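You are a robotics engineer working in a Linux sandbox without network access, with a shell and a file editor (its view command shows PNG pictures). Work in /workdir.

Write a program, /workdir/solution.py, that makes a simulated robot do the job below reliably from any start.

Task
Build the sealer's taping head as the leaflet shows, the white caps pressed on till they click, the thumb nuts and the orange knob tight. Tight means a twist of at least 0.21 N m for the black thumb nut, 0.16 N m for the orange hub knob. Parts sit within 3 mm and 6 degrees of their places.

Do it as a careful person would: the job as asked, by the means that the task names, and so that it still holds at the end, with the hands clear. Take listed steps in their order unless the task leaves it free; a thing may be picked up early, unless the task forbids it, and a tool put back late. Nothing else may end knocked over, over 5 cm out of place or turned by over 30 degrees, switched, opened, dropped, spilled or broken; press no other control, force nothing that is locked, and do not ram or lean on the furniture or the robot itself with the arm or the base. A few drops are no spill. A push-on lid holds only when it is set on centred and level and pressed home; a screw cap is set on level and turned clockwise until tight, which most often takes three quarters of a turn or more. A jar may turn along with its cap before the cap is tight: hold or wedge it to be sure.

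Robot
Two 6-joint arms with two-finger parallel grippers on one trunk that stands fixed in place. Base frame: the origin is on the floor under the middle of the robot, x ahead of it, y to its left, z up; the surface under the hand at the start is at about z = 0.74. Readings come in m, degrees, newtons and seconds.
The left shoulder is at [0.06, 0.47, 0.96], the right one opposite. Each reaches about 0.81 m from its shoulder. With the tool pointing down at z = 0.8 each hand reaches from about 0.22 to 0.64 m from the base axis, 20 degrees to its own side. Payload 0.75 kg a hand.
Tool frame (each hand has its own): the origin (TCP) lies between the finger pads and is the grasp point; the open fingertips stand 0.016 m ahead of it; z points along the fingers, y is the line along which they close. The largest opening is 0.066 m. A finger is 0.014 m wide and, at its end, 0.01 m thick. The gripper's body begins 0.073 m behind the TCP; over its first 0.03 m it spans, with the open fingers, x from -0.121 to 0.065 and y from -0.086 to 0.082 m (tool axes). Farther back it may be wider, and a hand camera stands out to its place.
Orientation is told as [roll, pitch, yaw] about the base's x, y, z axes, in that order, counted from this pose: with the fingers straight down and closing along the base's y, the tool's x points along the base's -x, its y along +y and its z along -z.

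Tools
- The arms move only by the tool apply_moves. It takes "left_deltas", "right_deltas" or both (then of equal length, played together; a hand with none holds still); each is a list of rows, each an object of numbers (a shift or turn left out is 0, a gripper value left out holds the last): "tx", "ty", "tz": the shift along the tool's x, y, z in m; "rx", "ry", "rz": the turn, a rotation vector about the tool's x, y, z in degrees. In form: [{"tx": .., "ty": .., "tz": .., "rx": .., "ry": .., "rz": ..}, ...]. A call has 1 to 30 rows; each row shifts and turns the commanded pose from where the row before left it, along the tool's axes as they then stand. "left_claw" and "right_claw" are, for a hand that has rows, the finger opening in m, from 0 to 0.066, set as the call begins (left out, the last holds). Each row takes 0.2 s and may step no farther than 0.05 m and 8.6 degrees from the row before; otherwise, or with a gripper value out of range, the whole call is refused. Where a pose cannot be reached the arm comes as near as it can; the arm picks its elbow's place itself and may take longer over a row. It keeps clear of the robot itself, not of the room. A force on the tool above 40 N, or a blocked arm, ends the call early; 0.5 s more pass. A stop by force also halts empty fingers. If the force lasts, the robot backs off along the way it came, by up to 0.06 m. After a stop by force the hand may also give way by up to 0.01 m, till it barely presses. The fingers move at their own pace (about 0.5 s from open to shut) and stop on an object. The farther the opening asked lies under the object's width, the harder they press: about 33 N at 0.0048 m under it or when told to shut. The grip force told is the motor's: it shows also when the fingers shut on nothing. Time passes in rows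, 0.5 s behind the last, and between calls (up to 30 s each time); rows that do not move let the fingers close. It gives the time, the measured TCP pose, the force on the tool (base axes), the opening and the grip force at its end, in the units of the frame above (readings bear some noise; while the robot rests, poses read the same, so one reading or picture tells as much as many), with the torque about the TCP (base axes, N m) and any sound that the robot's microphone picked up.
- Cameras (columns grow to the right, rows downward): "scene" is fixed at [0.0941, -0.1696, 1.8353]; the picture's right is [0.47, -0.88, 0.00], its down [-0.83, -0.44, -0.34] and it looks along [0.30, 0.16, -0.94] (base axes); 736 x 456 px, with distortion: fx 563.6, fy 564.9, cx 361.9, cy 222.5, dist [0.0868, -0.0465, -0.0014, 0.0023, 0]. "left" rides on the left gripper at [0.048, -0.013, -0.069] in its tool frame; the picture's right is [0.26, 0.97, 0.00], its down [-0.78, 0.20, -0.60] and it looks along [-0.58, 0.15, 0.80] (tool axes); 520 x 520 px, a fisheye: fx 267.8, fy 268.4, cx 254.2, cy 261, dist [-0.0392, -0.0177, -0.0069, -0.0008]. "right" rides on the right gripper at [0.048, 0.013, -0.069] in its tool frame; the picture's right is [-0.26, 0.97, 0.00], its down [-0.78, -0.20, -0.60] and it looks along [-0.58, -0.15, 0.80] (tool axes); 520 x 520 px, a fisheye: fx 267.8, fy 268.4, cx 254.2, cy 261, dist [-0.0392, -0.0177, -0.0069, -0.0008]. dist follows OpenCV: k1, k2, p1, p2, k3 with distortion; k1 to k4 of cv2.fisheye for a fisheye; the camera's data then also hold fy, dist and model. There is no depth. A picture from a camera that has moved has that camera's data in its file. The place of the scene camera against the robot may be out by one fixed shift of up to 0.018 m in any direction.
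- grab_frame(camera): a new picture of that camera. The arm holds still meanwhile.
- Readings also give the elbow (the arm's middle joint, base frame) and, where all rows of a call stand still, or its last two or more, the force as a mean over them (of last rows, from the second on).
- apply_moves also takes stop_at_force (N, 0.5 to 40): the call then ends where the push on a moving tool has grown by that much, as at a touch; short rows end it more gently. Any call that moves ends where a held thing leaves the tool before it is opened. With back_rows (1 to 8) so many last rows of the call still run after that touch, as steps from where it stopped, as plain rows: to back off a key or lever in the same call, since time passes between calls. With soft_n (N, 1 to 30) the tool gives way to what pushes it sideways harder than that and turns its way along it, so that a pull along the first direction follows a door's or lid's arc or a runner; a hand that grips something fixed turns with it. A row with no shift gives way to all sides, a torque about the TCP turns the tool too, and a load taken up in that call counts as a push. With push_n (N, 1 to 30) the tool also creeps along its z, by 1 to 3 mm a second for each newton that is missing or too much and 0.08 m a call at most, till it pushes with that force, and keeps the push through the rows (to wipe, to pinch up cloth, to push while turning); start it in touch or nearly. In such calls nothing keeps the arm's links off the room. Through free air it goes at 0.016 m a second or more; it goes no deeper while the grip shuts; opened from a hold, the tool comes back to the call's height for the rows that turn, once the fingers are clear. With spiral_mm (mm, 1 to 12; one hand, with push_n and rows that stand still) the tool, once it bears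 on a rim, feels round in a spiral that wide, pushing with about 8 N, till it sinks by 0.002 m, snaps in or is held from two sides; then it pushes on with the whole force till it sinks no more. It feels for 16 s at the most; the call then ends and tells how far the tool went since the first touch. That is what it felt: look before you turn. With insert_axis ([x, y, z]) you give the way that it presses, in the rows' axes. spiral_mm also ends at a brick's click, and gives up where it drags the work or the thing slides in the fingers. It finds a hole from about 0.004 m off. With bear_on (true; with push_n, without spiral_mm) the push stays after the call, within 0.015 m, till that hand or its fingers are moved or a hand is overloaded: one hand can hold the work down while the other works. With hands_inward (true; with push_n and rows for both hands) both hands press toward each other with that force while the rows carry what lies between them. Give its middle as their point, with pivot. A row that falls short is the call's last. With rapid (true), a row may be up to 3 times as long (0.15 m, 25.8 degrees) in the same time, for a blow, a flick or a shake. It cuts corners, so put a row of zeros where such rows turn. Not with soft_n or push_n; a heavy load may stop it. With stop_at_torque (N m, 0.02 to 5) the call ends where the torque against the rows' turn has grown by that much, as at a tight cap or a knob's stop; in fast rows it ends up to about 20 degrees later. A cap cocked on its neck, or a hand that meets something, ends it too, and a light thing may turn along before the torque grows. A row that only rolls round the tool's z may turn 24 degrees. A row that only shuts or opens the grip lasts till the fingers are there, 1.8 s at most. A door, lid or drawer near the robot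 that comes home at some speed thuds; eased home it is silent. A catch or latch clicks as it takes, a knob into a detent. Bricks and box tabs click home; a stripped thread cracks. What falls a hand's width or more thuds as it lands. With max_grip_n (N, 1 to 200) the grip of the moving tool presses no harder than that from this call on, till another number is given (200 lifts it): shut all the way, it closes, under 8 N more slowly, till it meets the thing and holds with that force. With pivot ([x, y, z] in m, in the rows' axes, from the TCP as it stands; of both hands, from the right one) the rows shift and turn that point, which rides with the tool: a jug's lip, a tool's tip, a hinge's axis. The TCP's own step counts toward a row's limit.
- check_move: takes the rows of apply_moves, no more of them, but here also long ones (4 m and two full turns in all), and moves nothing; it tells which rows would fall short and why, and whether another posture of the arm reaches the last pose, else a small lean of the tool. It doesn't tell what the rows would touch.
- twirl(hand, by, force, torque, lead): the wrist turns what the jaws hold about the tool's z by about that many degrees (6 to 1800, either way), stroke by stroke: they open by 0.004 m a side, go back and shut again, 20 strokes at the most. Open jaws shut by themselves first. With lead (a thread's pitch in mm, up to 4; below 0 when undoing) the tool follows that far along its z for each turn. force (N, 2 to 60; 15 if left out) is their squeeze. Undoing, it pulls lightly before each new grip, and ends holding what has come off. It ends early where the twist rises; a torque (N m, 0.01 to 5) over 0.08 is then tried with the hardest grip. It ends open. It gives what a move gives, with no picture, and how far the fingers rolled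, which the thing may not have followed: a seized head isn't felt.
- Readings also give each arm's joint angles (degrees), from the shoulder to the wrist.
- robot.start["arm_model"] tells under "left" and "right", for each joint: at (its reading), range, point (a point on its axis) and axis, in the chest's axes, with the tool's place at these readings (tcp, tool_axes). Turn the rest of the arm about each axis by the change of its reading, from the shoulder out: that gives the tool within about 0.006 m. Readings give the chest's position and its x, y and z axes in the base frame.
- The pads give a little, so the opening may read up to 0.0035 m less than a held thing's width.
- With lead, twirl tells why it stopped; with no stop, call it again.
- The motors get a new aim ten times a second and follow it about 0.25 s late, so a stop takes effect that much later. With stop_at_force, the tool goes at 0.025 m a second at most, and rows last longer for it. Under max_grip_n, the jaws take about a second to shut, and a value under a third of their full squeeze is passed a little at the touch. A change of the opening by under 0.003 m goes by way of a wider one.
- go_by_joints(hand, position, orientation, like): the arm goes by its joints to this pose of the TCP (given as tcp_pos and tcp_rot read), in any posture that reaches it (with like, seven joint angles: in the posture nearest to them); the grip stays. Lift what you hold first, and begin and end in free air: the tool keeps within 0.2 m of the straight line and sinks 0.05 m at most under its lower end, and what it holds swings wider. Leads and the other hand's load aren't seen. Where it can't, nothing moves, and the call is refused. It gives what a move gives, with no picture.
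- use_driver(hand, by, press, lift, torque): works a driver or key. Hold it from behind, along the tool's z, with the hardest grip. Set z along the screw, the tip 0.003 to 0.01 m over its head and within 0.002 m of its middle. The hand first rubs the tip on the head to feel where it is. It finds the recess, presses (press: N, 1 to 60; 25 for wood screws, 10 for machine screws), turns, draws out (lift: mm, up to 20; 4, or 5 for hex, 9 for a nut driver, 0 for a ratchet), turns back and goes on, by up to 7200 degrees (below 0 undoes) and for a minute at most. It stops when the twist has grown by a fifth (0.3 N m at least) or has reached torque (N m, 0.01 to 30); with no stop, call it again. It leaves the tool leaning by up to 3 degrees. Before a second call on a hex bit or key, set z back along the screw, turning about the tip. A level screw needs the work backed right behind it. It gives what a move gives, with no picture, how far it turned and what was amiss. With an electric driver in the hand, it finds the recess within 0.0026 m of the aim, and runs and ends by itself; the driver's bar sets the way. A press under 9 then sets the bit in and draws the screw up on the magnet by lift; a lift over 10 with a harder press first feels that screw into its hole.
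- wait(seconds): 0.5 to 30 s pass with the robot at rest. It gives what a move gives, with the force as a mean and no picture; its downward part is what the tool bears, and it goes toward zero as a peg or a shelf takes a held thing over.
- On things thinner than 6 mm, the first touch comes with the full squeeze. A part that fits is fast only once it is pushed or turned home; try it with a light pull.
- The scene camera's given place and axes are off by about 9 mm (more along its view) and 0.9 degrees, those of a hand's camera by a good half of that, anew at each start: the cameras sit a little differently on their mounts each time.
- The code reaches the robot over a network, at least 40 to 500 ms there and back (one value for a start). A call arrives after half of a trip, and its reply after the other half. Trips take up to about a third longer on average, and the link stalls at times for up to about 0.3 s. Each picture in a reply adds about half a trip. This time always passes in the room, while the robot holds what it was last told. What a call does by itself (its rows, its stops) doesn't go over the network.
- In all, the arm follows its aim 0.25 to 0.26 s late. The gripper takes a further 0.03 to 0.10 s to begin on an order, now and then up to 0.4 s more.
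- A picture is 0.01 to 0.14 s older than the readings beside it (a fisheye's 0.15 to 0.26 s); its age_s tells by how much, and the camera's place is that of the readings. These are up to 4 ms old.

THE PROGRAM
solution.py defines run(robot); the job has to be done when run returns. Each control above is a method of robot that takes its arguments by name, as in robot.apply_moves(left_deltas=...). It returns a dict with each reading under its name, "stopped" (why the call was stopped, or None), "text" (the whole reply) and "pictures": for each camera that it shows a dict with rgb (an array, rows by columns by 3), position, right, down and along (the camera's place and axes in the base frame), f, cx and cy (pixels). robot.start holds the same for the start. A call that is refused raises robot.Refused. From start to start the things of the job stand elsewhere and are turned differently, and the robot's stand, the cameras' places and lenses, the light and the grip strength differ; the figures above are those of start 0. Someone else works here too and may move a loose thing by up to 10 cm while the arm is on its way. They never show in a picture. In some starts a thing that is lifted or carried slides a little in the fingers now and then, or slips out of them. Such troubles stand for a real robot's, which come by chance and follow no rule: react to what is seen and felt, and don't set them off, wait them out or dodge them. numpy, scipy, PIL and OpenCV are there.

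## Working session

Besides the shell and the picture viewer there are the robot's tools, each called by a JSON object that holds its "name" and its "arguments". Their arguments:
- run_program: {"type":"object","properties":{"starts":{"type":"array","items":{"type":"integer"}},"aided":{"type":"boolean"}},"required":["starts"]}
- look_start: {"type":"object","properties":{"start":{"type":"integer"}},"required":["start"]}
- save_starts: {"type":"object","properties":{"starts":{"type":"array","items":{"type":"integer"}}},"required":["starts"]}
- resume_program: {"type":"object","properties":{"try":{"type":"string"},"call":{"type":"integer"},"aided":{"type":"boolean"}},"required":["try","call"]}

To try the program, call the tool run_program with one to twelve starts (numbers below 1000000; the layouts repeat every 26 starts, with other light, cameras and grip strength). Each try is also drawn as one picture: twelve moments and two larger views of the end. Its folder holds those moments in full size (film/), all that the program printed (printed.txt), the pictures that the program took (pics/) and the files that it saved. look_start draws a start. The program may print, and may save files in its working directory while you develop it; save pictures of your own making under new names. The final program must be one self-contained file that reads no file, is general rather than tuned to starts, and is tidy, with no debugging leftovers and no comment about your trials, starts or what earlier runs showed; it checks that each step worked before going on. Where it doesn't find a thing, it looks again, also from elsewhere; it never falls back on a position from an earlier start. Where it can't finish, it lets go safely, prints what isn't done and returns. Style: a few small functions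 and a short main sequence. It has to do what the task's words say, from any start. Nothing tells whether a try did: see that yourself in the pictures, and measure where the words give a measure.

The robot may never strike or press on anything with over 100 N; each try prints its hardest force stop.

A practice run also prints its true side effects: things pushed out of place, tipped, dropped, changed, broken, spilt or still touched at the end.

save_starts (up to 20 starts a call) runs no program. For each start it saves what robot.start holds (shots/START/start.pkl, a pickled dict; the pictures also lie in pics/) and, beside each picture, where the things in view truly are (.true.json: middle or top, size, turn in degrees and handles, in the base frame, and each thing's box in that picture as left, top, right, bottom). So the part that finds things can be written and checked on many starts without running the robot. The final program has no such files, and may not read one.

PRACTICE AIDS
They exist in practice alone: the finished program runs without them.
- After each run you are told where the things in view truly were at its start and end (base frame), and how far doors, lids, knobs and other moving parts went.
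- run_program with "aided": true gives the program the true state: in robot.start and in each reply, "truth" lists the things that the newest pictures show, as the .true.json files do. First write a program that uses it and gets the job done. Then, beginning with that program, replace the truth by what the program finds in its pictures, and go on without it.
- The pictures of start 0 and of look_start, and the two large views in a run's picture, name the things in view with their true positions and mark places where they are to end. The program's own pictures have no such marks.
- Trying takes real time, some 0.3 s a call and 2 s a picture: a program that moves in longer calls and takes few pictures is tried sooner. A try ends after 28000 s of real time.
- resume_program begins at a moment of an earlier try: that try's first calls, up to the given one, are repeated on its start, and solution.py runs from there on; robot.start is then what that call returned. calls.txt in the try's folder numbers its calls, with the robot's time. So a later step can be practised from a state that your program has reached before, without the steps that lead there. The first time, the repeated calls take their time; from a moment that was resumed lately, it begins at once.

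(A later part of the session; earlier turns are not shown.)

```bash
cd /workdir; cat dev/log.py dev/try2.py dev/exp2.py lg.sh
```

```text
import pickle,time,traceback,builtins
np.set_printoptions(precision=1,suppress=True,linewidth=220)
class Dev: calls=0; t=0; snaps=[]; f=None; bench=None; view=None; depth=0; part=0
def L(*a):
    Dev.f=Dev.f or open('log.txt','w'); builtins.print('%4d %6.1f'%(Dev.calls,Dev.t),*a,file=Dev.f,flush=True)
def wrap(owner,name,before=None,after=None):
    get=(lambda: globals()[name]) if owner is None else (lambda: getattr(owner,name)); old=get()
    def new(*a,**k):
        s=before(*a,**k) if before else None
        r=old(*a,**k)
        if after: after(r,s,*a,**k)
        return r
    globals().__setitem__(name,new) if owner is None else setattr(owner,name,new)
STD=('time:','left_','right_','chest','left joints','right joints','stops so far','truth')
def f1(a): return '['+' '.join('%.1f'%x for x in np.ravel(a))+']'
def f2(a): return '['+' '.join('%.2f'%x for x in np.ravel(a))+']'
def P6(T): return f1(T[:3,3])+f1(spin_of(T[:3,:3]))
def FT(arm): return 'F'+f1(arm.readings[arm.side+'_force'])+' T'+f2(arm.readings[arm.side+'_torque'])
def _call(r,s,arm,name,**k):
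    Dev.calls+=1; R=arm.readings; Dev.t=R['time']
    odd=[l for l in R['text'].split('\n') if l and not l.startswith(STD)] if name!='grab_frame' else []
    opt=' '.join('%s=%s'%(a,np.round(b,3) if not isinstance(b,str) else b) for a,b in k.items() if 'deltas' not in a and a!='insert_axis')
    if name!='grab_frame' and (odd or R['stopped'] or 'push' in opt or 'claw=0.0 ' in opt+' '): L('  call',opt,'gap %.1f'%arm.gap,'grip',R[arm.side+'_finger_force'],FT(arm),' | '.join(odd).replace('; the commanded pose is now the measured one','').replace(' (the readings are from after the stop)',''))
    if odd and not getattr(Dev,'keys',0) and 'sound' in ' '.join(odd): Dev.keys=1; L('KEYS',list(R))
    if R['stopped']: L('  .',[l for l in R['text'].split('\n') if l.startswith('stops so far')])
wrap(Arm,'call',after=_call)
def _look(v,s,arm):
    v.n=Dev.calls; v.side=arm.side; v.gap=arm.gap; v.mount=arm.model.mount; p=dict(arm.readings['pictures'][arm.side]); p['rgb']=cv2.imencode('.jpg',p['rgb'],[1,95,cv2.IMWRITE_JPEG_SAMPLING_FACTOR,cv2.IMWRITE_JPEG_SAMPLING_FACTOR_444])[1]
    pickle.dump(dict(pic=p,T=v.T,side=arm.side,gap=arm.gap,mount=v.mount,q=v.q,gain=v.gain,truth=arm.readings.get('truth')),open('v%04d.pkl'%v.n,'wb'))
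wrap(Arm,'look',after=_look)
def _fol(r,s,arm,path,free=True,**k):
    T=path[-1]; p=arm.grip[:3,3] if arm.held else (0,0,0); e=put(arm.tool,p)-put(T,p)
    L('   %s %s n%d to %s miss %s%s %s'%(arm.side[0],'free' if free else 'touch',len(path),f1(put(T,p)),f1(e),f1(spin_of(arm.tool[:3,:3]@T[:3,:3].T)),FT(arm)))
    pickle.dump(dict(n=Dev.calls,t=Dev.t,side=arm.side,free=free,held=arm.held and arm.held.kind,q0=s[0],aim0=s[1],bias0=s[2],target=arm.joints(np.array(path)),q=arm.q,aim=arm.aim,sent=Dev.sent,k=k,way=arm.landing[0],ok=r),open('moves.pkl','ab'))
wrap(Arm,'follow',lambda arm,*a,**k:(arm.q,arm.aim,arm.bias.copy()),_fol)
wrap(Arm,'send',lambda arm,aims,*a,**k:setattr(Dev,'sent',np.array(aims)))
def snap(tag,views,things,T0,scene):
    pickle.dump(dict(tag=tag,views=[(v.n,v.T) for v in views],ks=[scene.index(t) for t in things if t in scene],T0=T0,scene=[(t.kind,t.T,t.loose) for t in scene]),open('snaps.pkl','ab'))
def _ft0(things,*a,**k): Dev.depth+=1; return things[0].T
def _ft(r,T0,things,views,scene,spread,a=None,b=None):
    Dev.depth-=1
    if Dev.depth: return
    thing=things[0]; frame=a if isinstance(a,np.ndarray) else b
    F=pose(thing.centre) if frame is None else frame; d=inv(F)@thing.T@inv(T0)@F; s=support(things,views[-1:],scene)
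    L('  fit',thing.kind,'v%d'%views[-1].n,'moved',P6(d),'sup %.2f/%d'%s,'at',f1(thing.centre),'yaw %.1f'%yaw_of(thing.T) if 'arm' in thing.kind else ''); snap('fit' if scene else 'grip',views,things,T0,scene or Dev.bench.scene)
wrap(None,'fit_things',_ft0,_ft); wrap(None,'search_fit',_ft0,_ft)
def _fc(r,T0,view,things,scene,spread,reach):
    if Dev.depth: return
    p=put(view.T,(0,0,120)); d=view.T@inv(T0); L('  cam v%d'%view.n,'moved',f1(put(d,p)-p)+f2(spin_of(d[:3,:3])),'sup',*['%.2f/%d'%support([t],[view],scene) for t in things]); snap('cam',[view],things,T0,scene)
wrap(None,'fit_camera',lambda v,*a:v.T,_fc)
def describe(t): return '%s(%.0f %.0f %.0f t%.0f%s s%.2f)'%(t.kind,*t.centre,np.degrees(np.arccos(np.clip(t.T[2,2],-1,1))),'L' if t.level else '',t.support)
def _in(*a,**k): Dev.depth+=1; return time.process_time(),list(Dev.bench.scene) if Dev.bench else []
def _ts(r,s,views,scene,*a):
    Dev.depth-=1; L('stock %.0fs'%(time.process_time()-s[0]),len(scene),' '.join(describe(t) for t in scene if t not in s[1]))
    pickle.dump(dict(views=[(v.n,v.T) for v in views],scene=[(t.kind,t.T,t.loose,t.level) for t in scene],before=[(t.kind,t.T,t.loose,t.level) for t in s[1]],on_table=r),open('stock%04d.pkl'%Dev.calls,'wb'))
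wrap(None,'take_stock',_in,_ts)
def _out(*a,**k): Dev.depth-=1
wrap(None,'first_sight_of_plate',_in,_out)
def tiltof(T): return np.degrees(np.arccos(np.clip(-T[2,2],-1,1)))*(1 if T[2,0]<=0 else -1)
def _pm(b,m,seat=None): L('MOVE',describe(m.thing),m.arm.side,'cost %.1f open %.0f tilt %.0f>%.0f'%(m.cost,m.opening,tiltof(m.source@m.grasp),tiltof(m.target@m.grasp)),'tcp',f1(m.grasp[:3,3]),'final' if m.final and seat else 'via',f1(m.target[:3,3]))
wrap(None,'carry_out',_pm)
def note(name,owner=None): wrap(owner,name,lambda *a,**k:L(' '+name.upper(),*[x for x in a if isinstance(x,Exception)],*[describe(x) for x in a if isinstance(x,Thing) and name=='move_away']))
for n in('put_down','aim_at','lower','recover','move_away','set_aside','check_seated'): note(n)
for n in('search_near','search_all'): note(n,Bench)
wrap(None,'check_seated',after=lambda r,s,b,a,t,seat:L('SEATED' if r else 'NOT SEATED',t.kind,P6(b.report[0]),'lifted %.1f sup %.2f'%(b.report[1],t.support)))
wrap(Arm,'press',after=lambda r,s,arm,*a,**k:L('  pressed to',f1((arm.tool@arm.grip)[:3,3] if arm.held else arm.tool[:3,3])))
def _bi(b,robot): Dev.bench=b
wrap(Bench,'__init__',_bi)
def save_state(bench,extra=None):
    keep=[(a.robot,a.readings) for a in bench.arms]
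    for a in bench.arms: a.robot=a.readings=None
    import io; f=io.BytesIO(); f.write(pickle.dumps(plain((bench,extra)))); open('state%04d.pkl'%Dev.calls,'wb').write(f.getvalue())
    for a,k in zip(bench.arms,keep): a.robot,a.readings=k
def plain(o,memo=None):
    memo={} if memo is None else memo
    if id(o) in memo: return memo[id(o)]
    if type(o).__name__ in('Bench','Arm','Model','Thing','Seat'):
        d=memo[id(o)]={'__cls':type(o).__name__}; d.update({k:plain(v,memo) for k,v in o.__dict__.items()}); return d
    if isinstance(o,(list,tuple)): return type(o)(plain(x,memo) for x in o)
    if isinstance(o,dict): return {k:plain(v,memo) for k,v in o.items()}
    return o
def unplain(o,memo=None):
    memo={} if memo is None else memo
    if id(o) in memo: return memo[id(o)]
    if isinstance(o,dict) and '__cls' in o:
        x=memo[id(o)]=object.__new__(globals()[o['__cls']]); x.__dict__.update({k:unplain(v,memo) for k,v in o.items() if k!='__cls'}); return x
    if isinstance(o,(list,tuple)): return type(o)(unplain(x,memo) for x in o)
    if isinstance(o,dict): return {k:unplain(v,memo) for k,v in o.items()}
    return o
def load_state(path,robot):
    bench,extra=unplain(pickle.load(open(path,'rb'))); R=dict(robot.start); Dev.bench=bench; Dev.calls=int(path[-8:-4])
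    for a in bench.arms: a.robot,a.readings=robot,R
    return bench,extra
def run(robot):
    try:
        bench=Bench(robot); bench.survey(); save_state(bench)
        late=bench.plate.T[1,3]>25 or abs(bench.plate.T[1,3])<25 and bench.plate.T[0,3]<400
        for seat in bench.seats[10:] if late else bench.seats[:10]:
            try: fit_part(bench,seat)
            except Unfinished as e:
                L('UNFINISHED',e)
                if seat.kind not in('nut','cap','white roller','brass roller','knob'): break
            save_state(bench)
            if Dev.t>1300: break
    except Exception: L(traceback.format_exc()); print(traceback.format_exc()[-300:])
def jump(arm,q):
    T=tool_of(arm.side,q)
    arm.call('go_by_joints',hand=arm.side,position=list(T[:3,3]/1000),orientation=list(Rotation.from_matrix(T[:3,:3]@DOWN).as_euler('xyz',degrees=True)),like=arm.readings[arm.side+'_joint angles'])
    arm.aim=q
def resync(arm):
    a=arm.tool; t=Dev.t; jump(arm,arm.q-friction(arm.side,arm.q).mean(0)); L('RESYNC',Dev.t-t,f1((arm.tool-a)[:3,3]),FT(arm))
def roll(arm,deg,n,**o):
    arm.call('apply_moves',**{arm.side+'_deltas':[dict(rz=deg/n)]*n+[{}]*2},**o); arm.aim=arm.aim+np.eye(6)[5]*deg
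def curve(arm,step,n,tag):
    q0=arm.q[5]; out=[]
    for k in range(n):
        roll(arm,step,1); out.append('%.1f:%.2f'%(arm.q[5]-q0,arm.readings[arm.side+'_torque'][2]))
        if arm.readings['stopped']: break
    L('CURVE',tag,'gap %.1f'%arm.gap,FT(arm),' '.join(out)); resync(arm)
def run(robot):
  try:
    bench,_=load_state('/workdir/runs/012_start2/state0247.pkl',robot)
    HOLDS['nut']=HOLDS['nut']._replace(slant=0)
    for n,seat in enumerate([s for s in bench.seats if s.kind=='nut']):
        moves=[plan_move(bench.arms,bench.terrain(t),bench.spots(t),t,seat.T,seat.entry) for t in bench.loose('nut')]
        move=min(moves,key=lambda m:m.cost); arm=move.arm; L('MOVE',describe(move.thing),move.cost,move.final,arm.side)
        if not move.final: carry_out(bench,move); moves=[plan_move(bench.arms,bench.terrain(t),bench.spots(t),t,seat.T,seat.entry) for t in bench.loose('nut')]; move=min(moves,key=lambda m:m.cost); arm=move.arm
        offset=inv(seat.T)@move.target
        pick(bench,move); aim_at(bench,arm,seat,offset)
        arm.slide(raised(arm.tool,seat.entry-3-height_on(seat,arm)),3,free=False); L('H',height_on(seat,arm))
        if n==1: arm.press(8,spiral_mm=3); L('H',height_on(seat,arm)); resync(arm)
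        for k in range(3):
            arm.slide(raised(arm.tool,3),3,free=False); L('PULL',height_on(seat,arm),FT(arm))
        resync(arm); let_go(arm); yaw=yaw_of(arm.tool)+180
        def at(z,yaw=yaw): return pose(put(seat.T,(0,0,z)),turn('z',yaw)@DOWN)
        arm.rise(30); bench.look_at_work(arm); arm.descend(at(7.5+11+(6,9,9)[n])); arm.settle(at(7.5+11+(6,9,9)[n]),1)
        for k in range(4):
            t=Dev.t; a=arm.tool
            arm.call('twirl',hand=arm.side,by=1800,force=(15,10,20)[n],torque=.3,lead=1.25)
            L('TWIRL',Dev.t-t,P6(inv(a)@arm.tool),'h',(inv(seat.T)@arm.tool)[:3,3],arm.q,arm.readings['stopped'],[l for l in arm.readings['text'].split('\n') if not l.startswith(STD)])
            if 'no stop' not in arm.readings['text'] and k>0: break
        resync(arm); arm.rise(30); arm.set_gap(40); arm.slide(at(55),still=4); bench.look_at_work(arm)
        for ahead in (7,10,13):
            arm.set_gap(36); arm.descend(at(11+ahead)); arm.settle(at(11+ahead),1); L('AT',(inv(seat.T)@arm.tool)[:3,3])
            if ahead==7:
                curve(arm,2,3,'free cw'); curve(arm,-2,3,'free ccw'); arm.set_gap(0); curve(arm,-1.5,12,'undo'); arm.set_gap(36); arm.settle(at(11+ahead),1)
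            arm.set_gap(0); curve(arm,2,20,'cw %d'%ahead); arm.set_gap(36); arm.slide(at(11+ahead+5))
        arm.rise(60); bench.scene[bench.scene.index(move.thing)]=seat.part; bench.look_at_work(arm)
  except Exception: L(traceback.format_exc()); print(traceback.format_exc()[-300:])
#!/bin/bash
# lg.sh run from to [all]
awk -v a=$2 -v b=$3 '$1+0>=a && $1+0<=b' runs/$1/log.txt | sed "s/  */ /g; s/^ //; s/-0\.0\b/0/g; s/\b0\.0\b/0/g; s/\b0\././g; s/^\([0-9]*\) \([0-9]*\)\.[0-9]/\1 \2/" | if [ -z "$4" ]; then grep -v ' free n\| touch n'; else cat; fi | cut -c1-${W:-220}
```

```bash
cd /workdir; ls runs; cat tmp/sv.py tmp/t20.py tmp/t22.py; W=260 ./lg.sh 014_start2 247 330 all | head -90
```

```text
002_start1
004_start0
005_start15
005_start2
006_start0
006_start1
006_start10
006_start11
006_start2
006_start3
006_start4
006_start5
006_start6
006_start7
006_start8
006_start9
007_start0
007_start2
007_start6
008_start0
008_start2
008_start27
009_start13
009_start14
009_start16
009_start17
009_start18
009_start19
009_start20
009_start21
009_start22
009_start24
009_start5
009_start6
010_start0
010_start1
011_start0
011_start2
012_start0
012_start1
012_start11
012_start14
012_start16
012_start2
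012_start4
012_start9
013_start0
013_start3
014_start2
from dv import *
def snaps(run):
    f=open(f'/workdir/runs/{run}/snaps.pkl','rb'); o=[]
    while True:
        try: o.append(pickle.load(f))
        except EOFError: return o
def vload(run,n,T=None):
    d=pickle.load(open(f'/workdir/runs/{run}/v{n:04d}.pkl','rb')); p=dict(d['pic']); p['rgb']=cv2.imdecode(p['rgb'],1); v=View(p,d['gain']); v.T=d['T']; v.n=n; v.q=d['q']; v.mount=d['mount']; v.gap=d['gap']; v.side=d['side']
    blank_hand(v,v.T@inv(d['mount']),d['gap'])
    if T is not None: v.T=T
    return v
def mk(e):
    t=Thing(e[0],e[1])
    if len(e)>2: t.loose=e[2]
    if len(e)>3: t.level=e[3]
    return t
def state(run,n):
    S=[s for s in snaps(run) if s['views'][-1][0]==n]
    if not S: return vload(run,n),[],[]
    s=S[-1]; sc=[mk(e) for e in s['scene']]; return vload(run,n,s['views'][-1][1]),sc,[sc[k] for x in S for k in x["ks"]]
if __name__=='__main__':
    ims=[]; run=sys.argv[1]; k=float(sys.argv[2])
    for a in sys.argv[3:]:
        if 'start' in a: run=a; continue
        v,sc,th=state(run,int(a.rstrip('r'))); im=overlay(v,[] if a[-1]=='r' else th,sc,k,False).copy(); cv2.putText(im,a,(5,20),0,.6,(255,255,0),2); ims.append(im)
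    import os; os.system('rm -f /workdir/tmp/m0.png'); sheet(ims,min(len(ims),int(1600/(520*k))))
from dv import *
class FA:
    def __init__(s,side): s.side=side; s.model=Model(side,np.eye(4))
ARMS=[FA('left'),FA('right')]
def seats(P):
    A=[P@pose((*PIVOTS[0],16),turn('z',212)),P@pose((*PIVOTS[1],16),turn('z',148))]
    a,b=put(A[0],(BLACK_PIN_AT,0,14)),put(A[1],(BLUE_PIN_AT,0,14))
    o=[('black arm',A[0],56),('blue arm',A[1],56),('link',pose((a+b)/2,turn('z',np.degrees(np.arctan2(*(a-b)[1::-1])))),14.5),
       ('red roller',A[0]@pose((85,0,6)),60),('black roller',A[1]@pose((85,0,6)),60),('cap',A[0]@pose((85,0,58)),8),('cap',A[1]@pose((85,0,58)),8)]
    o+=[(k,P@pose((*at,16)),56) for k,at in zip(('white roller','brass roller','white roller'),AXLES)]+[('tube',P@pose((*at,16)),72) for at in POSTS]
    o+=[('cover',P@pose((0,0,76)),12)]+[('nut',P@pose((*at,80)),8) for at in POSTS]+[('hub',P@pose((*MAST,16)),76),('roll',P@pose((*MAST,20)),41),('knob',P@pose((*MAST,82)),10)]
    return o
def tilt(T): 
    return np.degrees(np.arccos(-T[2,2]))*(1 if T[2,0]<=0 else -1)
if __name__=='__main__':
  for s in map(int,sys.argv[1:]):
    S=scene_of(s); P=S[0].T; c=grid(*(np.arange(a,b,3) for a,b in zip(Volume.LOW[:2],Volume.HIGH[:2]))); ot=np.uint8((c[...,0]>P[0,3]-160)&(abs(c[...,1]-P[1,3])<645)); t0=time.time(); o=''
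    for kind,seat,entry in seats(P):
        C=[t for t in S if t.kind==kind and t.loose]
        if not C: continue
        t=min(C,key=lambda t:length(t.centre-seat[:3,3])); ter=Terrain([x for x in S if x is not t]); o+=' | '+kind+('' if t.T[2,2]>.95 else '(%.0f)'%np.degrees(np.arccos(t.T[2,2])))
        for n in range(4):
            m=plan_move(ARMS,ter,free_spots(ter,ot,length(t.shape.rims[:,:2]-t.shape.centre[:2]).max()),t,seat,entry)
            if not np.isfinite(m.cost): o+=' FAIL'; t.T=seat; break
            o+=' %s%.1f[%.0f>%.0f]'%(m.arm.side[0],m.cost,tilt(m.source@m.grasp),tilt(m.target@m.grasp)); t.T=m.target
            if m.final: break
            a=np.degrees(np.arccos(t.T[2,2].clip(-1,1)))
            if 5<a<30: t.T=resting(kind,t.centre[:2],UPRIGHT)
            if a>95: t.T=resting(kind,t.centre[:2],turn('z',np.degrees(np.arctan2(t.T[1,2],t.T[0,2])))@LYING)
        t.loose=False
    print(s,P[:2,3].round(),'%.0fs'%(time.time()-t0),o.replace(' roller',''))
from t20 import *
s=int(sys.argv[1]); want=sys.argv[2]
S=scene_of(s); P=S[0].T; c=grid(*(np.arange(a,b,3) for a,b in zip(Volume.LOW[:2],Volume.HIGH[:2]))); ot=np.uint8((c[...,0]>P[0,3]-160)&(abs(c[...,1]-P[1,3])<645))
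k=int(sys.argv[3]) if len(sys.argv)>3 else 0
for kind,seat,entry in seats(P):
    C=[t for t in S if t.kind==kind and t.loose]; t=min(C,key=lambda t:length(t.centre-seat[:3,3]))
    if kind==want:
        if not k: break
        k-=1
    t.T=seat; t.loose=False
ter=Terrain([x for x in S if x is not t]); G,hc=grasps_of(kind); print(kind,t.centre,seat[:3,3])
def rep(name,T,lift,room):
    tools=T@G; st=np.array([strain(a.model.joints(tools)) for a in ARMS]); st2=st+np.array([strain(a.model.joints(raised(tools,lift))) for a in ARMS])
    ok=np.isfinite(st2).any(0)&(tools[...,2,2]<-.087)&(abs(tools[...,2,1])<.3); X=tools[ok]; it=ter.drawn([Thing(kind,T)])
    if not len(X): print(name,'none reach',np.isfinite(st).any(0).sum()); return
    f=ter.depths(X,finger_points(HOLDS[kind].width+7),ter.for_fingers[:1],[it]); b=ter.depths(X,BODY,ter.for_body[:1],[it+3])
    print(name,'reach',np.isfinite(st).any(0).sum(),ok.sum(),'fing ter/self',(f[0]<=0).sum(),(f[1]<=0).sum(),'body',(b[0]<=0).sum(),(b[1]<=0).sum(),'min depth',[round(float(x.min()),1) for x in f+b],'tilts',sorted({round(tilt(x)) for x in X[(np.max(f+b,0)<=0)[:,0]]}))
    cost=grasp_costs(ARMS,ter,Thing(kind,T),tools,lift,room)[0]; print('   finite',np.isfinite(cost).sum((1,2)),'best',cost.min((1,2)),'sweep',sweeps(cost).max((1,2)))
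for T in equivalents(t): rep('source',T,30,SIDE_ROOM)
for d in (0,12,24): rep('drop%d'%d,raised(seat,d),entry+25-d,SIDE_ROOM[:1])
print('near',[(o.kind,o.centre.round()) for o in S if o is not t and o.shape.distance(put(inv(o.T),t.centre))<45])
247 0 MOVE nut(264 79 748 t0L s0.32) .4500000000000007 True left
249 565 l free n36 to [264.3 79.4 842.0] miss [-2.3 .9 3.4][-.3 -.2 -.3] F[1.5 -1.9 4.5] T[.27 .08 -.01]
250 565 fit nut v250 moved [-2.1 1.2 .3][0 0 0] sup .31/101 at [262.2 80.7 748.1] 
251 568 l free n4 to [262.2 80.7 784.3] miss [-1.5 1.1 .3][.2 0 -.2] F[.7 -1.1 4.1] T[.27 .13 .00]
252 568 fit nut v252 moved [-.1 0 .7][0 0 0] sup .22/101 at [262.1 80.7 748.8] 
253 570 l touch n3 to [261.4 81.2 772.7] miss [-.9 .6 -1.1][.3 .1 -.1] F[-2.2 3.0 4.3] T[.19 .16 .06]
254 571 l touch n3 to [262.1 80.7 760.9] miss [.6 -1.4 1.6][-.7 -.2 -.3] F[.1 -2.1 3.6] T[.26 .12 -.01]
255 573 l free n1 to [262.1 80.7 760.9] miss [1.4 .1 -.7][-.2 -.5 -.3] F[-.4 3.0 2.7] T[-.17 -.03 .04]
256 574 call left_claw=0 gap 26.3 grip 21.0 F[.4 0 1.8] T[-.02 -.10 .00] 
256 574 AIM_AT
257 580 l free n24 to [417.8 235.2 853.7] miss [.5 -1.6 3.7][-.1 -.4 -.4] F[3.7 -2.6 -4.6] T[-.12 -.25 -.07]
258 580 fit nut v258 moved [-.1 .8 -.4][.1 1.9 -.3] sup .24/100 at [418.6 234.4 865.5] 
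258 580 cam v258 moved [.7 -.7 -1.3][.18 .22 .16] sup .32/93 .77/86
259 583 l free n4 to [417.8 235.2 839.7] miss [-.7 -.7 -1.4][-.1 .2 .2] F[-2.4 2.4 .8] T[-.10 -.01 .00]
260 583 fit nut v260 moved [.2 .2 -.3][.2 .7 -.1] sup .23/98 at [417.6 234.6 846.3] 
260 583 cam v260 moved [-.1 .2 0][.21 .09 .25] sup .39/38 .79/67
261 585 l free n2 to [417.8 235.2 830.7] miss [-.7 -.7 .4][.1 .1 .1] F[2.5 -.7 4.0] T[.13 .29 .04]
262 587 l free n1 to [417.8 235.2 830.7] miss [-.8 -.5 0][.2 .1 .1] F[.9 -.7 3.8] T[.13 .25 .08]
263 588 l free n1 to [417.8 235.2 830.7] miss [-.4 -.5 -2.0][0 .1 -.3] F[2.5 -2.5 3.2] T[.12 .25 .05]
264 590 l free n1 to [417.8 235.2 830.7] miss [-.4 .1 0][0 0 -.2] F[2.3 -1.5 -5.9] T[-.14 -.27 -.11]
265 591 l touch n1 to [417.8 235.2 829.7] miss [0 -.8 -.5][.1 .2 .1] F[-7.0 3.8 1.4] T[-.01 .05 .03]
266 593 l touch n2 to [417.8 234.4 824.7] miss [.1 -.1 2.8][-.1 .1 0] F[-1.8 .4 11.2] T[.14 .42 .04]
266 593 H 7.54524401259842
267 594 l touch n2 to [417.9 234.3 830.5] miss [1.0 .1 1.1][-.1 -.5 -.1] F[3.7 -2.8 -5.0] T[-.25 -.18 .04]
267 594 PULL 11.608948094371456 F[3.7 -2.8 -5.0] T[-.25 -.18 .04]
268 596 l touch n2 to [418.9 234.4 834.6] miss [0 .4 -1.1][.2 .2 0] F[-.4 -.2 -6.1] T[-.21 -.22 .03]
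268 596 PULL 13.519511066583593 F[-.4 -.2 -6.1] T[-.21 -.22 .03]
269 598 l touch n2 to [418.9 234.8 836.5] miss [.1 .2 -.4][-.1 -.1 .1] F[-.7 -1.3 -6.1] T[-.18 -.23 .00]
269 598 PULL 16.11574440677387 F[-.7 -1.3 -6.1] T[-.18 -.23 .00]
270 598 RESYNC .8999999999999773 [.3 -.5 .2] F[5.2 -3.1 0] T[.21 .17 .00]
272 601 l free n3 to [421.0 234.2 884.7] miss [-.1 1.3 -1.1][0 .1 0] F[-1.9 -.2 -6.2] T[-.11 -.30 -.02]
273 601 cam v273 moved [-.1 .2 0][.10 .05 -.06] sup .39/60 .89/66
274 603 l touch n3 to [419.8 235.5 870.5] miss [2.3 -.2 1.5][.1 -.5 0] F[1.3 -1.5 4.5] T[.23 .22 -.04]
275 605 l touch n3 to [418.8 235.3 857.5] miss [.7 -.4 0][.1 0 .3] F[-.6 .6 4.4] T[.21 .21 -.03]
276 607 l touch n3 to [417.8 235.2 844.5] miss [.4 .7 -.5][0 0 0] F[1.0 -1.5 4.9] T[.24 .22 -.01]
277 639 call hand=left by=1800 force=15 torque=.3 lead=1.25 gap 26.5 grip 12.4 F[3.7 -3.2 1.0] T[.07 .25 .01] fingers rolled: 244.0 | strokes: 5 | stopped: the arm has no room for the strokes
277 639 . ['stops so far: 1, the hardest at 44 N']
277 639 TWIRL 32.200000000000045 [1.3 -1.2 0][.4 0 -118.5] h [ .3 -1. 23.9] [-33.8 23.6 100.1 .7 55.1 165.4] the arm has no room for the strokes ['fingers rolled: 244.0', 'strokes: 5', 'stopped: the arm has no room for the strokes']
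278 666 call hand=left by=1800 force=15 torque=.3 lead=1.25 gap 26.7 grip 12.7 F[-5.5 2.9 .1] T[-.27 -.28 .02] fingers rolled: 3.0 | strokes: 3 | stopped: the arm has no room for the strokes
278 666 . ['stops so far: 1, the hardest at 44 N']
278 666 TWIRL 27.299999999999955 [-.6 -.1 -.2][-.1 0 9.3] h [-.2 -.7 24.1] [-33.8 23.5 100.3 .6 55.1 174.9] the arm has no room for the strokes ['fingers rolled: 3.0', 'strokes: 3', 'stopped: the arm has no room for the strokes']
279 667 RESYNC .7999999999999545 [.1 0 -.1] F[-2.6 1.5 .2] T[-.26 -.11 .00]
280 669 l free n3 to [417.7 234.4 874.0] miss [-4.6 2.3 -17.3][1.0 2.1 -.1] F[4.3 -4.5 -21.7] T[-.19 -.28 -.01]
283 681 l free n46 to [417.8 235.2 875.0] miss [-38.1 -35.4 -8.3][0 -18.5 82.3] F[5.6 -5.3 -2.0] T[.02 .04 .03]
284 681 cam v284 moved [-.1 -.9 .6][-.21 -.22 -.23] sup .18/47 .61/154
286 684 l touch n3 to [380.2 200.4 866.0] miss [-4.1 -1.5 10.4][-1.2 -2.1 1.1] F[6.4 -8.0 -1.9] T[.27 .17 .09]
287 688 call gap 36.7 grip 0 F[2.6 -1.1 3.6] T[.19 .15 .11] left hand out of reach, approached as far as the arm can: row 17 (row 17: joint 6 at its end (1 is at the shoulder); short by .007 m and 2.0 degrees)
288 691 l free n35 to [417.8 235.2 838.0] miss [-58.5 -32.7 18.5][-6.2 -23.6 67.9] F[3.7 -4.3 .1] T[.22 .10 .16]
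289 692 call gap 36.7 grip .1 F[3.4 -4.6 1.1] T[.22 .14 .17] left hand out of reach, approached as far as the arm can: row 1 (row 1: joint 6 at its end (1 is at the shoulder); short by .004 m and 2.0 degrees)
290 693 l free n31 to [417.8 235.2 838.0] miss [-63.3 -28.9 10.5][-6.4 -24.2 65.0] F[4.1 -5.0 -.9] T[.23 .12 .17]
291 695 call gap 36.7 grip 0 F[5.0 -7.4 -3.0] T[.22 .07 .15] left hand out of reach, approached as far as the arm can: row 6 (row 6: joint 6 at its end (1 is at the shoulder); short by .003 m and 2.0 degrees)
292 697 l free n30 to [417.8 235.2 838.0] miss [-63.4 -30.4 12.3][-8.9 -25.1 61.3] F[5.4 -7.0 -2.9] T[.24 .13 .19]
292 697 AT [-63.4 -30.3 30.3]
295 700 CURVE free cw gap 36.7 F[4.3 -7.8 -2.2] T[.27 .08 .19] .2:.23 .2:.24 .5:.19
296 701 RESYNC .8000000000000682 [.2 -.3 .1] F[2.9 -3.8 -1.1] T[.20 .02 .11]
299 705 CURVE free ccw gap 36.7 F[-.2 -.1 .3] T[.06 .00 .08] -2.1:.06 -3.2:.04 -5.4:.08
300 706 RESYNC .7999999999999545 [0 0 0] F[1.8 -.2 -.9] T[.01 .04 .01]
301 707 call left_claw=0 gap 0 grip 15.6 F[-.9 2.3 -1.1] T[-.24 -.08 -.17] 
313 721 CURVE undo gap 0 F[.2 2.1 -1.5] T[-.26 -.05 -.18] -1.3:.20 -2.5:.04 -4.2:-.19 -5.6:.18 -7.2:.18 -8.8:-.21 -10.6:.19 -11.7:-.05 -13.0:.05 -14.7:-.09 -16.1:-.18 -17.8:-.18
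314 722 RESYNC .7999999999999545 [0 -.1 .1] F[-.4 1.5 -1.9] T[-.26 -.04 -.14]
316 726 call gap 36.2 grip .1 F[1.0 -3.3 -3.9] T[.27 .12 .20] left hand out of reach, approached as far as the arm can: row 9 (row 9: joint 6 at its end (1 is at the shoulder); short by .004 m and 3.0 degrees)
317 729 l free n37 to [417.8 235.2 838.0] miss [-55.8 -27.6 8.6][-14.8 -22.5 61.0] F[4.1 -4.6 -.3] T[-.14 .06 .06]
318 730 call gap 35.6 grip .1 F[5.7 -6.2 2.3] T[.22 .17 .22] left hand out of reach, approached as far as the arm can: row 1 (row 1: joint 6 at its end (1 is at the shoulder); short by .004 m and 2.0 degrees)
319 730 l free n28 to [417.8 235.2 838.0] miss [-56.0 -27.9 8.2][-15.0 -22.5 60.4] F[4.6 -6.2 1.1] T[.21 .13 .20]
320 731 call gap 35.6 grip 0 F[3.6 -4.6 3.6] T[.23 .18 .18] left hand out of reach, approached as far as the arm can: row 2 (row 2: joint 6 at its end (1 is at the shoulder); short by .003 m and 2.0 degrees)
321 732 l free n28 to [417.8 235.2 838.0] miss [-55.8 -28.6 7.3][-15.5 -22.8 59.0] F[3.0 -4.8 3.2] T[.25 .18 .21]
322 733 call left_claw=0 gap .1 grip 16.6 F[1.7 -2.1 -.9] T[-.15 -.02 -.06] 
```

```bash
cd /workdir; grep -h "STROKE\|TWIRL\|pressed to\|sound\|SEATED" runs/012_start{2,9,11,1,4,0,14,16}/log.txt | sed "s/  */ /g" | cut -c1-200 | awk 'NR<=70'; grep -h "KEYS" runs/012_*/log.txt | head -1
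```

```text
 91 230.2 CHECK_SEATED
 94 234.2 SEATED tube [0.6 0.2 1.0][-0.2 -0.6 120.7] lifted 1.1 sup 0.49
 122 289.6 CHECK_SEATED
 125 293.6 SEATED tube [-0.6 0.0 1.0][0.6 -0.5 -105.0] lifted 1.1 sup 0.56
 146 345.4 pressed to [342.0 114.1 785.9]
 149 349.8 CHECK_SEATED
 152 353.8 SEATED tube [-0.6 -0.6 1.5][0.0 0.7 -15.7] lifted 1.6 sup 0.48
 244 537.9 CHECK_SEATED
 247 541.9 SEATED cover [-1.1 0.7 0.6][0.0 0.3 -0.0] lifted 1.1 sup 0.66
 263 592.7 pressed to [418.8 234.1 825.2]
 265 602.3 STROKE 0 of -240 h 5.2 > 3.7 turned 239 False
 274 625.2 STROKE 1 of -240 h 3.7 > 2.7 turned 240 False
 283 650.0 STROKE 2 of -240 h 2.7 > 1.8 turned 240 False
 290 670.9 STROKE 3 of -240 h 1.7 > 1.1 turned 240 False
 297 693.1 STROKE 4 of -240 h 1.9 > 1.6 turned 239 False
 306 717.6 STROKE 5 of -240 h 1.8 > 1.5 turned 240 False
 313 739.2 STROKE 6 of -240 h 2.2 > 1.5 turned 239 False
 320 760.6 STROKE 7 of -240 h 2.8 > 2.2 turned 240 False
 327 781.5 STROKE 8 of -240 h 3.0 > 2.7 turned 239 False
 333 800.3 STROKE 9 of -240 h 2.7 > 3.2 turned 190 True
 340 819.9 STROKE 10 of -240 h 1.6 > 0.7 turned 193 True
 348 841.5 STROKE 11 of -240 h 1.2 > 2.2 turned 197 True
 355 861.6 STROKE 12 of -240 h 0.2 > -2.0 turned 190 True
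 361 880.7 STROKE 13 of -240 h 1.6 > 0.8 turned 194 True
 364 883.6 CHECK_SEATED
 367 887.6 SEATED nut [1.1 0.0 3.0][0.5 1.2 46.4] lifted 3.3 sup 0.25
 388 945.2 pressed to [418.3 -32.9 823.6]
 390 955.8 STROKE 0 of -240 h 3.6 > 2.8 turned 240 False
 399 978.4 STROKE 1 of -240 h 1.0 > 0.3 turned 240 False
 408 1000.6 STROKE 2 of -240 h 2.1 > 1.4 turned 240 False
 416 1021.6 STROKE 3 of -240 h 1.9 > 1.0 turned 240 False
 423 1045.7 STROKE 4 of -240 h 0.4 > -0.1 turned 240 False
 430 1065.2 STROKE 5 of -240 h 0.3 > -0.4 turned 240 False
 437 1084.8 STROKE 6 of -240 h 0.5 > -0.5 turned 240 False
 444 1107.7 STROKE 7 of -240 h 0.6 > -0.1 turned 240 False
 451 1127.4 STROKE 8 of -240 h 1.0 > 0.3 turned 240 False
 458 1146.8 STROKE 9 of -240 h 0.0 > -0.1 turned 239 False
 464 1160.4 STROKE 10 of -240 h -0.4 > -0.5 turned 22 True
 470 1168.0 STROKE 11 of -240 h -0.8 > -0.7 turned 21 True
 477 1177.6 STROKE 12 of -240 h -2.6 > -2.6 turned 23 True
 484 1195.0 STROKE 13 of -240 h -3.7 > -3.5 turned 238 False
 490 1209.2 STROKE 14 of -240 h -5.1 > -5.3 turned 35 True
 493 1211.9 CHECK_SEATED
 496 1215.9 SEATED nut [0.8 0.1 -0.6][0.3 0.7 40.3] lifted -0.4 sup 0.29
 517 1266.5 pressed to [342.1 116.0 825.3]
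 518 1270.5 STROKE 0 of -60 h 5.3 > 5.2 turned 60 False
 525 1281.9 STROKE 1 of -60 h 6.7 > 6.7 turned 60 False
 531 1292.2 STROKE 2 of -60 h 5.6 > 5.1 turned 60 False
 536 1301.4 STROKE 3 of -60 h 4.7 > 4.3 turned 60 False
 541 1310.6 STROKE 4 of -60 h 4.7 > 4.4 turned 60 False
 547 1321.6 STROKE 5 of -60 h 4.6 > 4.3 turned 60 False
 553 1332.7 STROKE 6 of -60 h 5.2 > 5.0 turned 61 False
 558 1342.2 STROKE 7 of -60 h 5.8 > 5.4 turned 60 False
 563 1351.4 STROKE 8 of -60 h 4.7 > 4.3 turned 60 False
 568 1361.0 STROKE 9 of -60 h 4.8 > 4.3 turned 60 False
 575 1372.4 STROKE 10 of -60 h 4.9 > 4.7 turned 60 False
 581 1383.4 STROKE 11 of -60 h 5.3 > 4.9 turned 60 False
 587 1393.6 STROKE 12 of -60 h 5.2 > 5.1 turned 60 False
 592 1403.0 STROKE 13 of -60 h 5.2 > 4.8 turned 60 False
 598 1413.0 STROKE 14 of -60 h 4.4 > 4.4 turned 60 False
 603 1422.6 STROKE 15 of -60 h 4.6 > 4.1 turned 60 False
 608 1429.8 CHECK_SEATED
 611 1433.9 NOT SEATED nut [0.9 0.2 3.4][-0.3 1.0 28.9] lifted 3.6 sup 0.25
 84 215.8 pressed to [415.1 48.6 755.3]
 85 217.0 CHECK_SEATED
 88 221.1 SEATED black arm [-0.1 0.2 0.5][-0.1 0.2 -0.2] lifted 0.6 sup 0.31
 133 316.9 CHECK_SEATED
 136 321.0 SEATED blue arm [-0.2 -0.3 -0.9][-0.1 -0.0 -0.7] lifted -0.8 sup 0.39
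 159 367.4 CHECK_SEATED
 162 371.5 SEATED link [-0.4 1.1 -1.6][-0.0 0.8 0.1] lifted 0.0 sup 0.61
```

```bash
cd /workdir; grep -h " call " runs/012_start*/log.txt runs/011_start*/log.txt | grep -v "claw=0.0 gap" | sed "s/  */ /g" | cut -d' ' -f4- | sed 's/[-0-9.]\+/N/g' | sort | uniq -c | sort -rn | head -30 | cut -c1-400
```

```text
    119 call apply_moves {} gap N grip N F [N, N, N] Tq [N, N, N] ['stops so far: N, the hardest at N N']
     52 call apply_moves {'left_claw': npNfloatN(N)} gap N grip N F [N, N, N] Tq [N, N, N] ['stops so far: N, the hardest at N N']
     33 call apply_moves {'right_claw': npNfloatN(N)} gap N grip N F [N, N, N] Tq [N, N, N] ['stops so far: N, the hardest at N N']
     24 call stop_at_torque=N gap N grip N F[N N N] T[N N N] stopped in row N (left hand): the torque grew by the amount asked
     24 call gap N grip N F[N N N] T[N N N] right hand out of reach, approached as far as the arm can: row N (row N: the arm would meet the robot's body; short by N m and N degrees)
     18 call apply_moves {'left_claw': npNfloatN(N)} gap N grip N F [N, N, N] Tq [N, N, N] []
     15 call push_n=N spiral_mm=N gap N grip N F[N N N] T[N N N] the right tool went since the first touch: [N, N, N]
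     15 call push_n=N spiral_mm=N gap N grip N F[N N N] T[N N N] the left tool went since the first touch: [N, N, N]
     12 call stop_at_torque=N gap N grip N F[N N N] T[N N N] stopped in row N (right hand): the torque grew by the amount asked
      9 call push_n=N spiral_mm=N gap N grip N F[N N N] T[N N N] the right tool went since the first touch: [N, N, N] | stopped in row N (right hand): it sank and bears again, or is held from two sides
      8 call gap N grip N F[N N N] T[N N N] stopped in row N (right hand): the force on the tool passed its limit at N N
      7 call stop_at_torque=N gap N grip N F[N N N] T[N N N] stopped in row N (left hand): the held thing left the tool
      5 call push_n=N spiral_mm=N gap N grip N F[N N N] T[N N N] the left tool went since the first touch: [N, N, N] | stopped in row N (left hand): it sank and bears again, or is held from two sides
      3 call gap N grip N F[N N N] T[N N N] stopped in row N (right hand): the held thing left the tool
      3 call gap N grip N F[N N N] T[N N N] left hand out of reach, approached as far as the arm can: row N (row N: the arm would meet the robot's body; short by N m and N degrees)
      3 call apply_moves {'right_claw': npNfloatN(N)} gap N grip N F [N, N, N] Tq [N, N, N] []
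      2 call push_n=N spiral_mm=N gap N grip N F[N N N] T[N N N] right hand out of reach, approached as far as the arm can: row N, N (row N: the arm would meet the robot's body; short by N m and N degrees)
      2 call push_n=N gap N grip N F[N N N] T[N N N] 
      2 call go_by_joints {'hand': 'right', 'position': array([ N, N, N ]), 'orientation': array([N, N, N])} gap N grip N F [N, N, N] Tq [N, N, N] []
      2 call go_by_joints {'hand': 'left', 'position': array([N, N, N ]), 'orientation': array([N, N, N])} gap N grip N F [N, N, N] Tq [N, N, N] []
      2 call apply_moves {} gap N grip N F [N, N, N] Tq [N, N, N] ['right hand out of reach, approached as far as the arm can: row N (row N: the arm is stretched; short by N m and N degrees)', 'stops so far: N, the hardest at N N']
      2 call apply_moves {'push_n': npNintN(N), 'spiral_mm': npNintN(N), 'insert_axis': array([N, N , N ])} gap N grip N F [N, N, N] Tq [N, N, N] stopped in row N (left hand): it sank and bears again, or is held from two sides; the commanded pose is now the measured one ['the left tool went since the first touch: [N, N, N]', 'stopped in row N (left hand): it sank and bears again, or is held from t
      2 Traceback (most recent call last):
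      1 call stop_at_torque=N gap N grip N F[N N N] T[N N N] stopped in row N (left hand): the force on the tool passed its limit at N N
      1 call stop_at_torque=N gap N grip N F[N N N] T[N N N] right hand out of reach, approached as far as the arm can: row N (row N: the arm would meet the robot's body; short by N m and N degrees)
      1 call right_claw=N gap N grip N F[N N N] T[N N N] right hand out of reach, approached as far as the arm can: row N (row N: the arm can't take that pose from this posture; short by N m and N degrees)
      1 call push_n=N spiral_mm=N gap N grip N F[N N N] T[N N N] the right tool went since the first touch: [N, N, N] | stopped in row N (right hand): the force on the tool passed its limit at N N
      1 call push_n=N spiral_mm=N gap N grip N F[N N N] T[N N N] right hand out of reach, approached as far as the arm can: row N (row N: the arm would meet the robot's body; short by N m and N degrees) | the right tool went since the first touch: [N, N, N] | stopped in row N (right hand): it sank and bears again, or is held from two sides
      1 call push_n=N spiral_mm=N gap N grip N F[N N N] T[N N N] right hand out of reach, approached as far as the arm can: row N (row N: the arm would meet the robot's body; short by N m and N degrees) | the right tool went since the first touch: [N, N, N]
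      1 call push_n=N gap N grip N F[N N N] T[N N N] heard: snap
```

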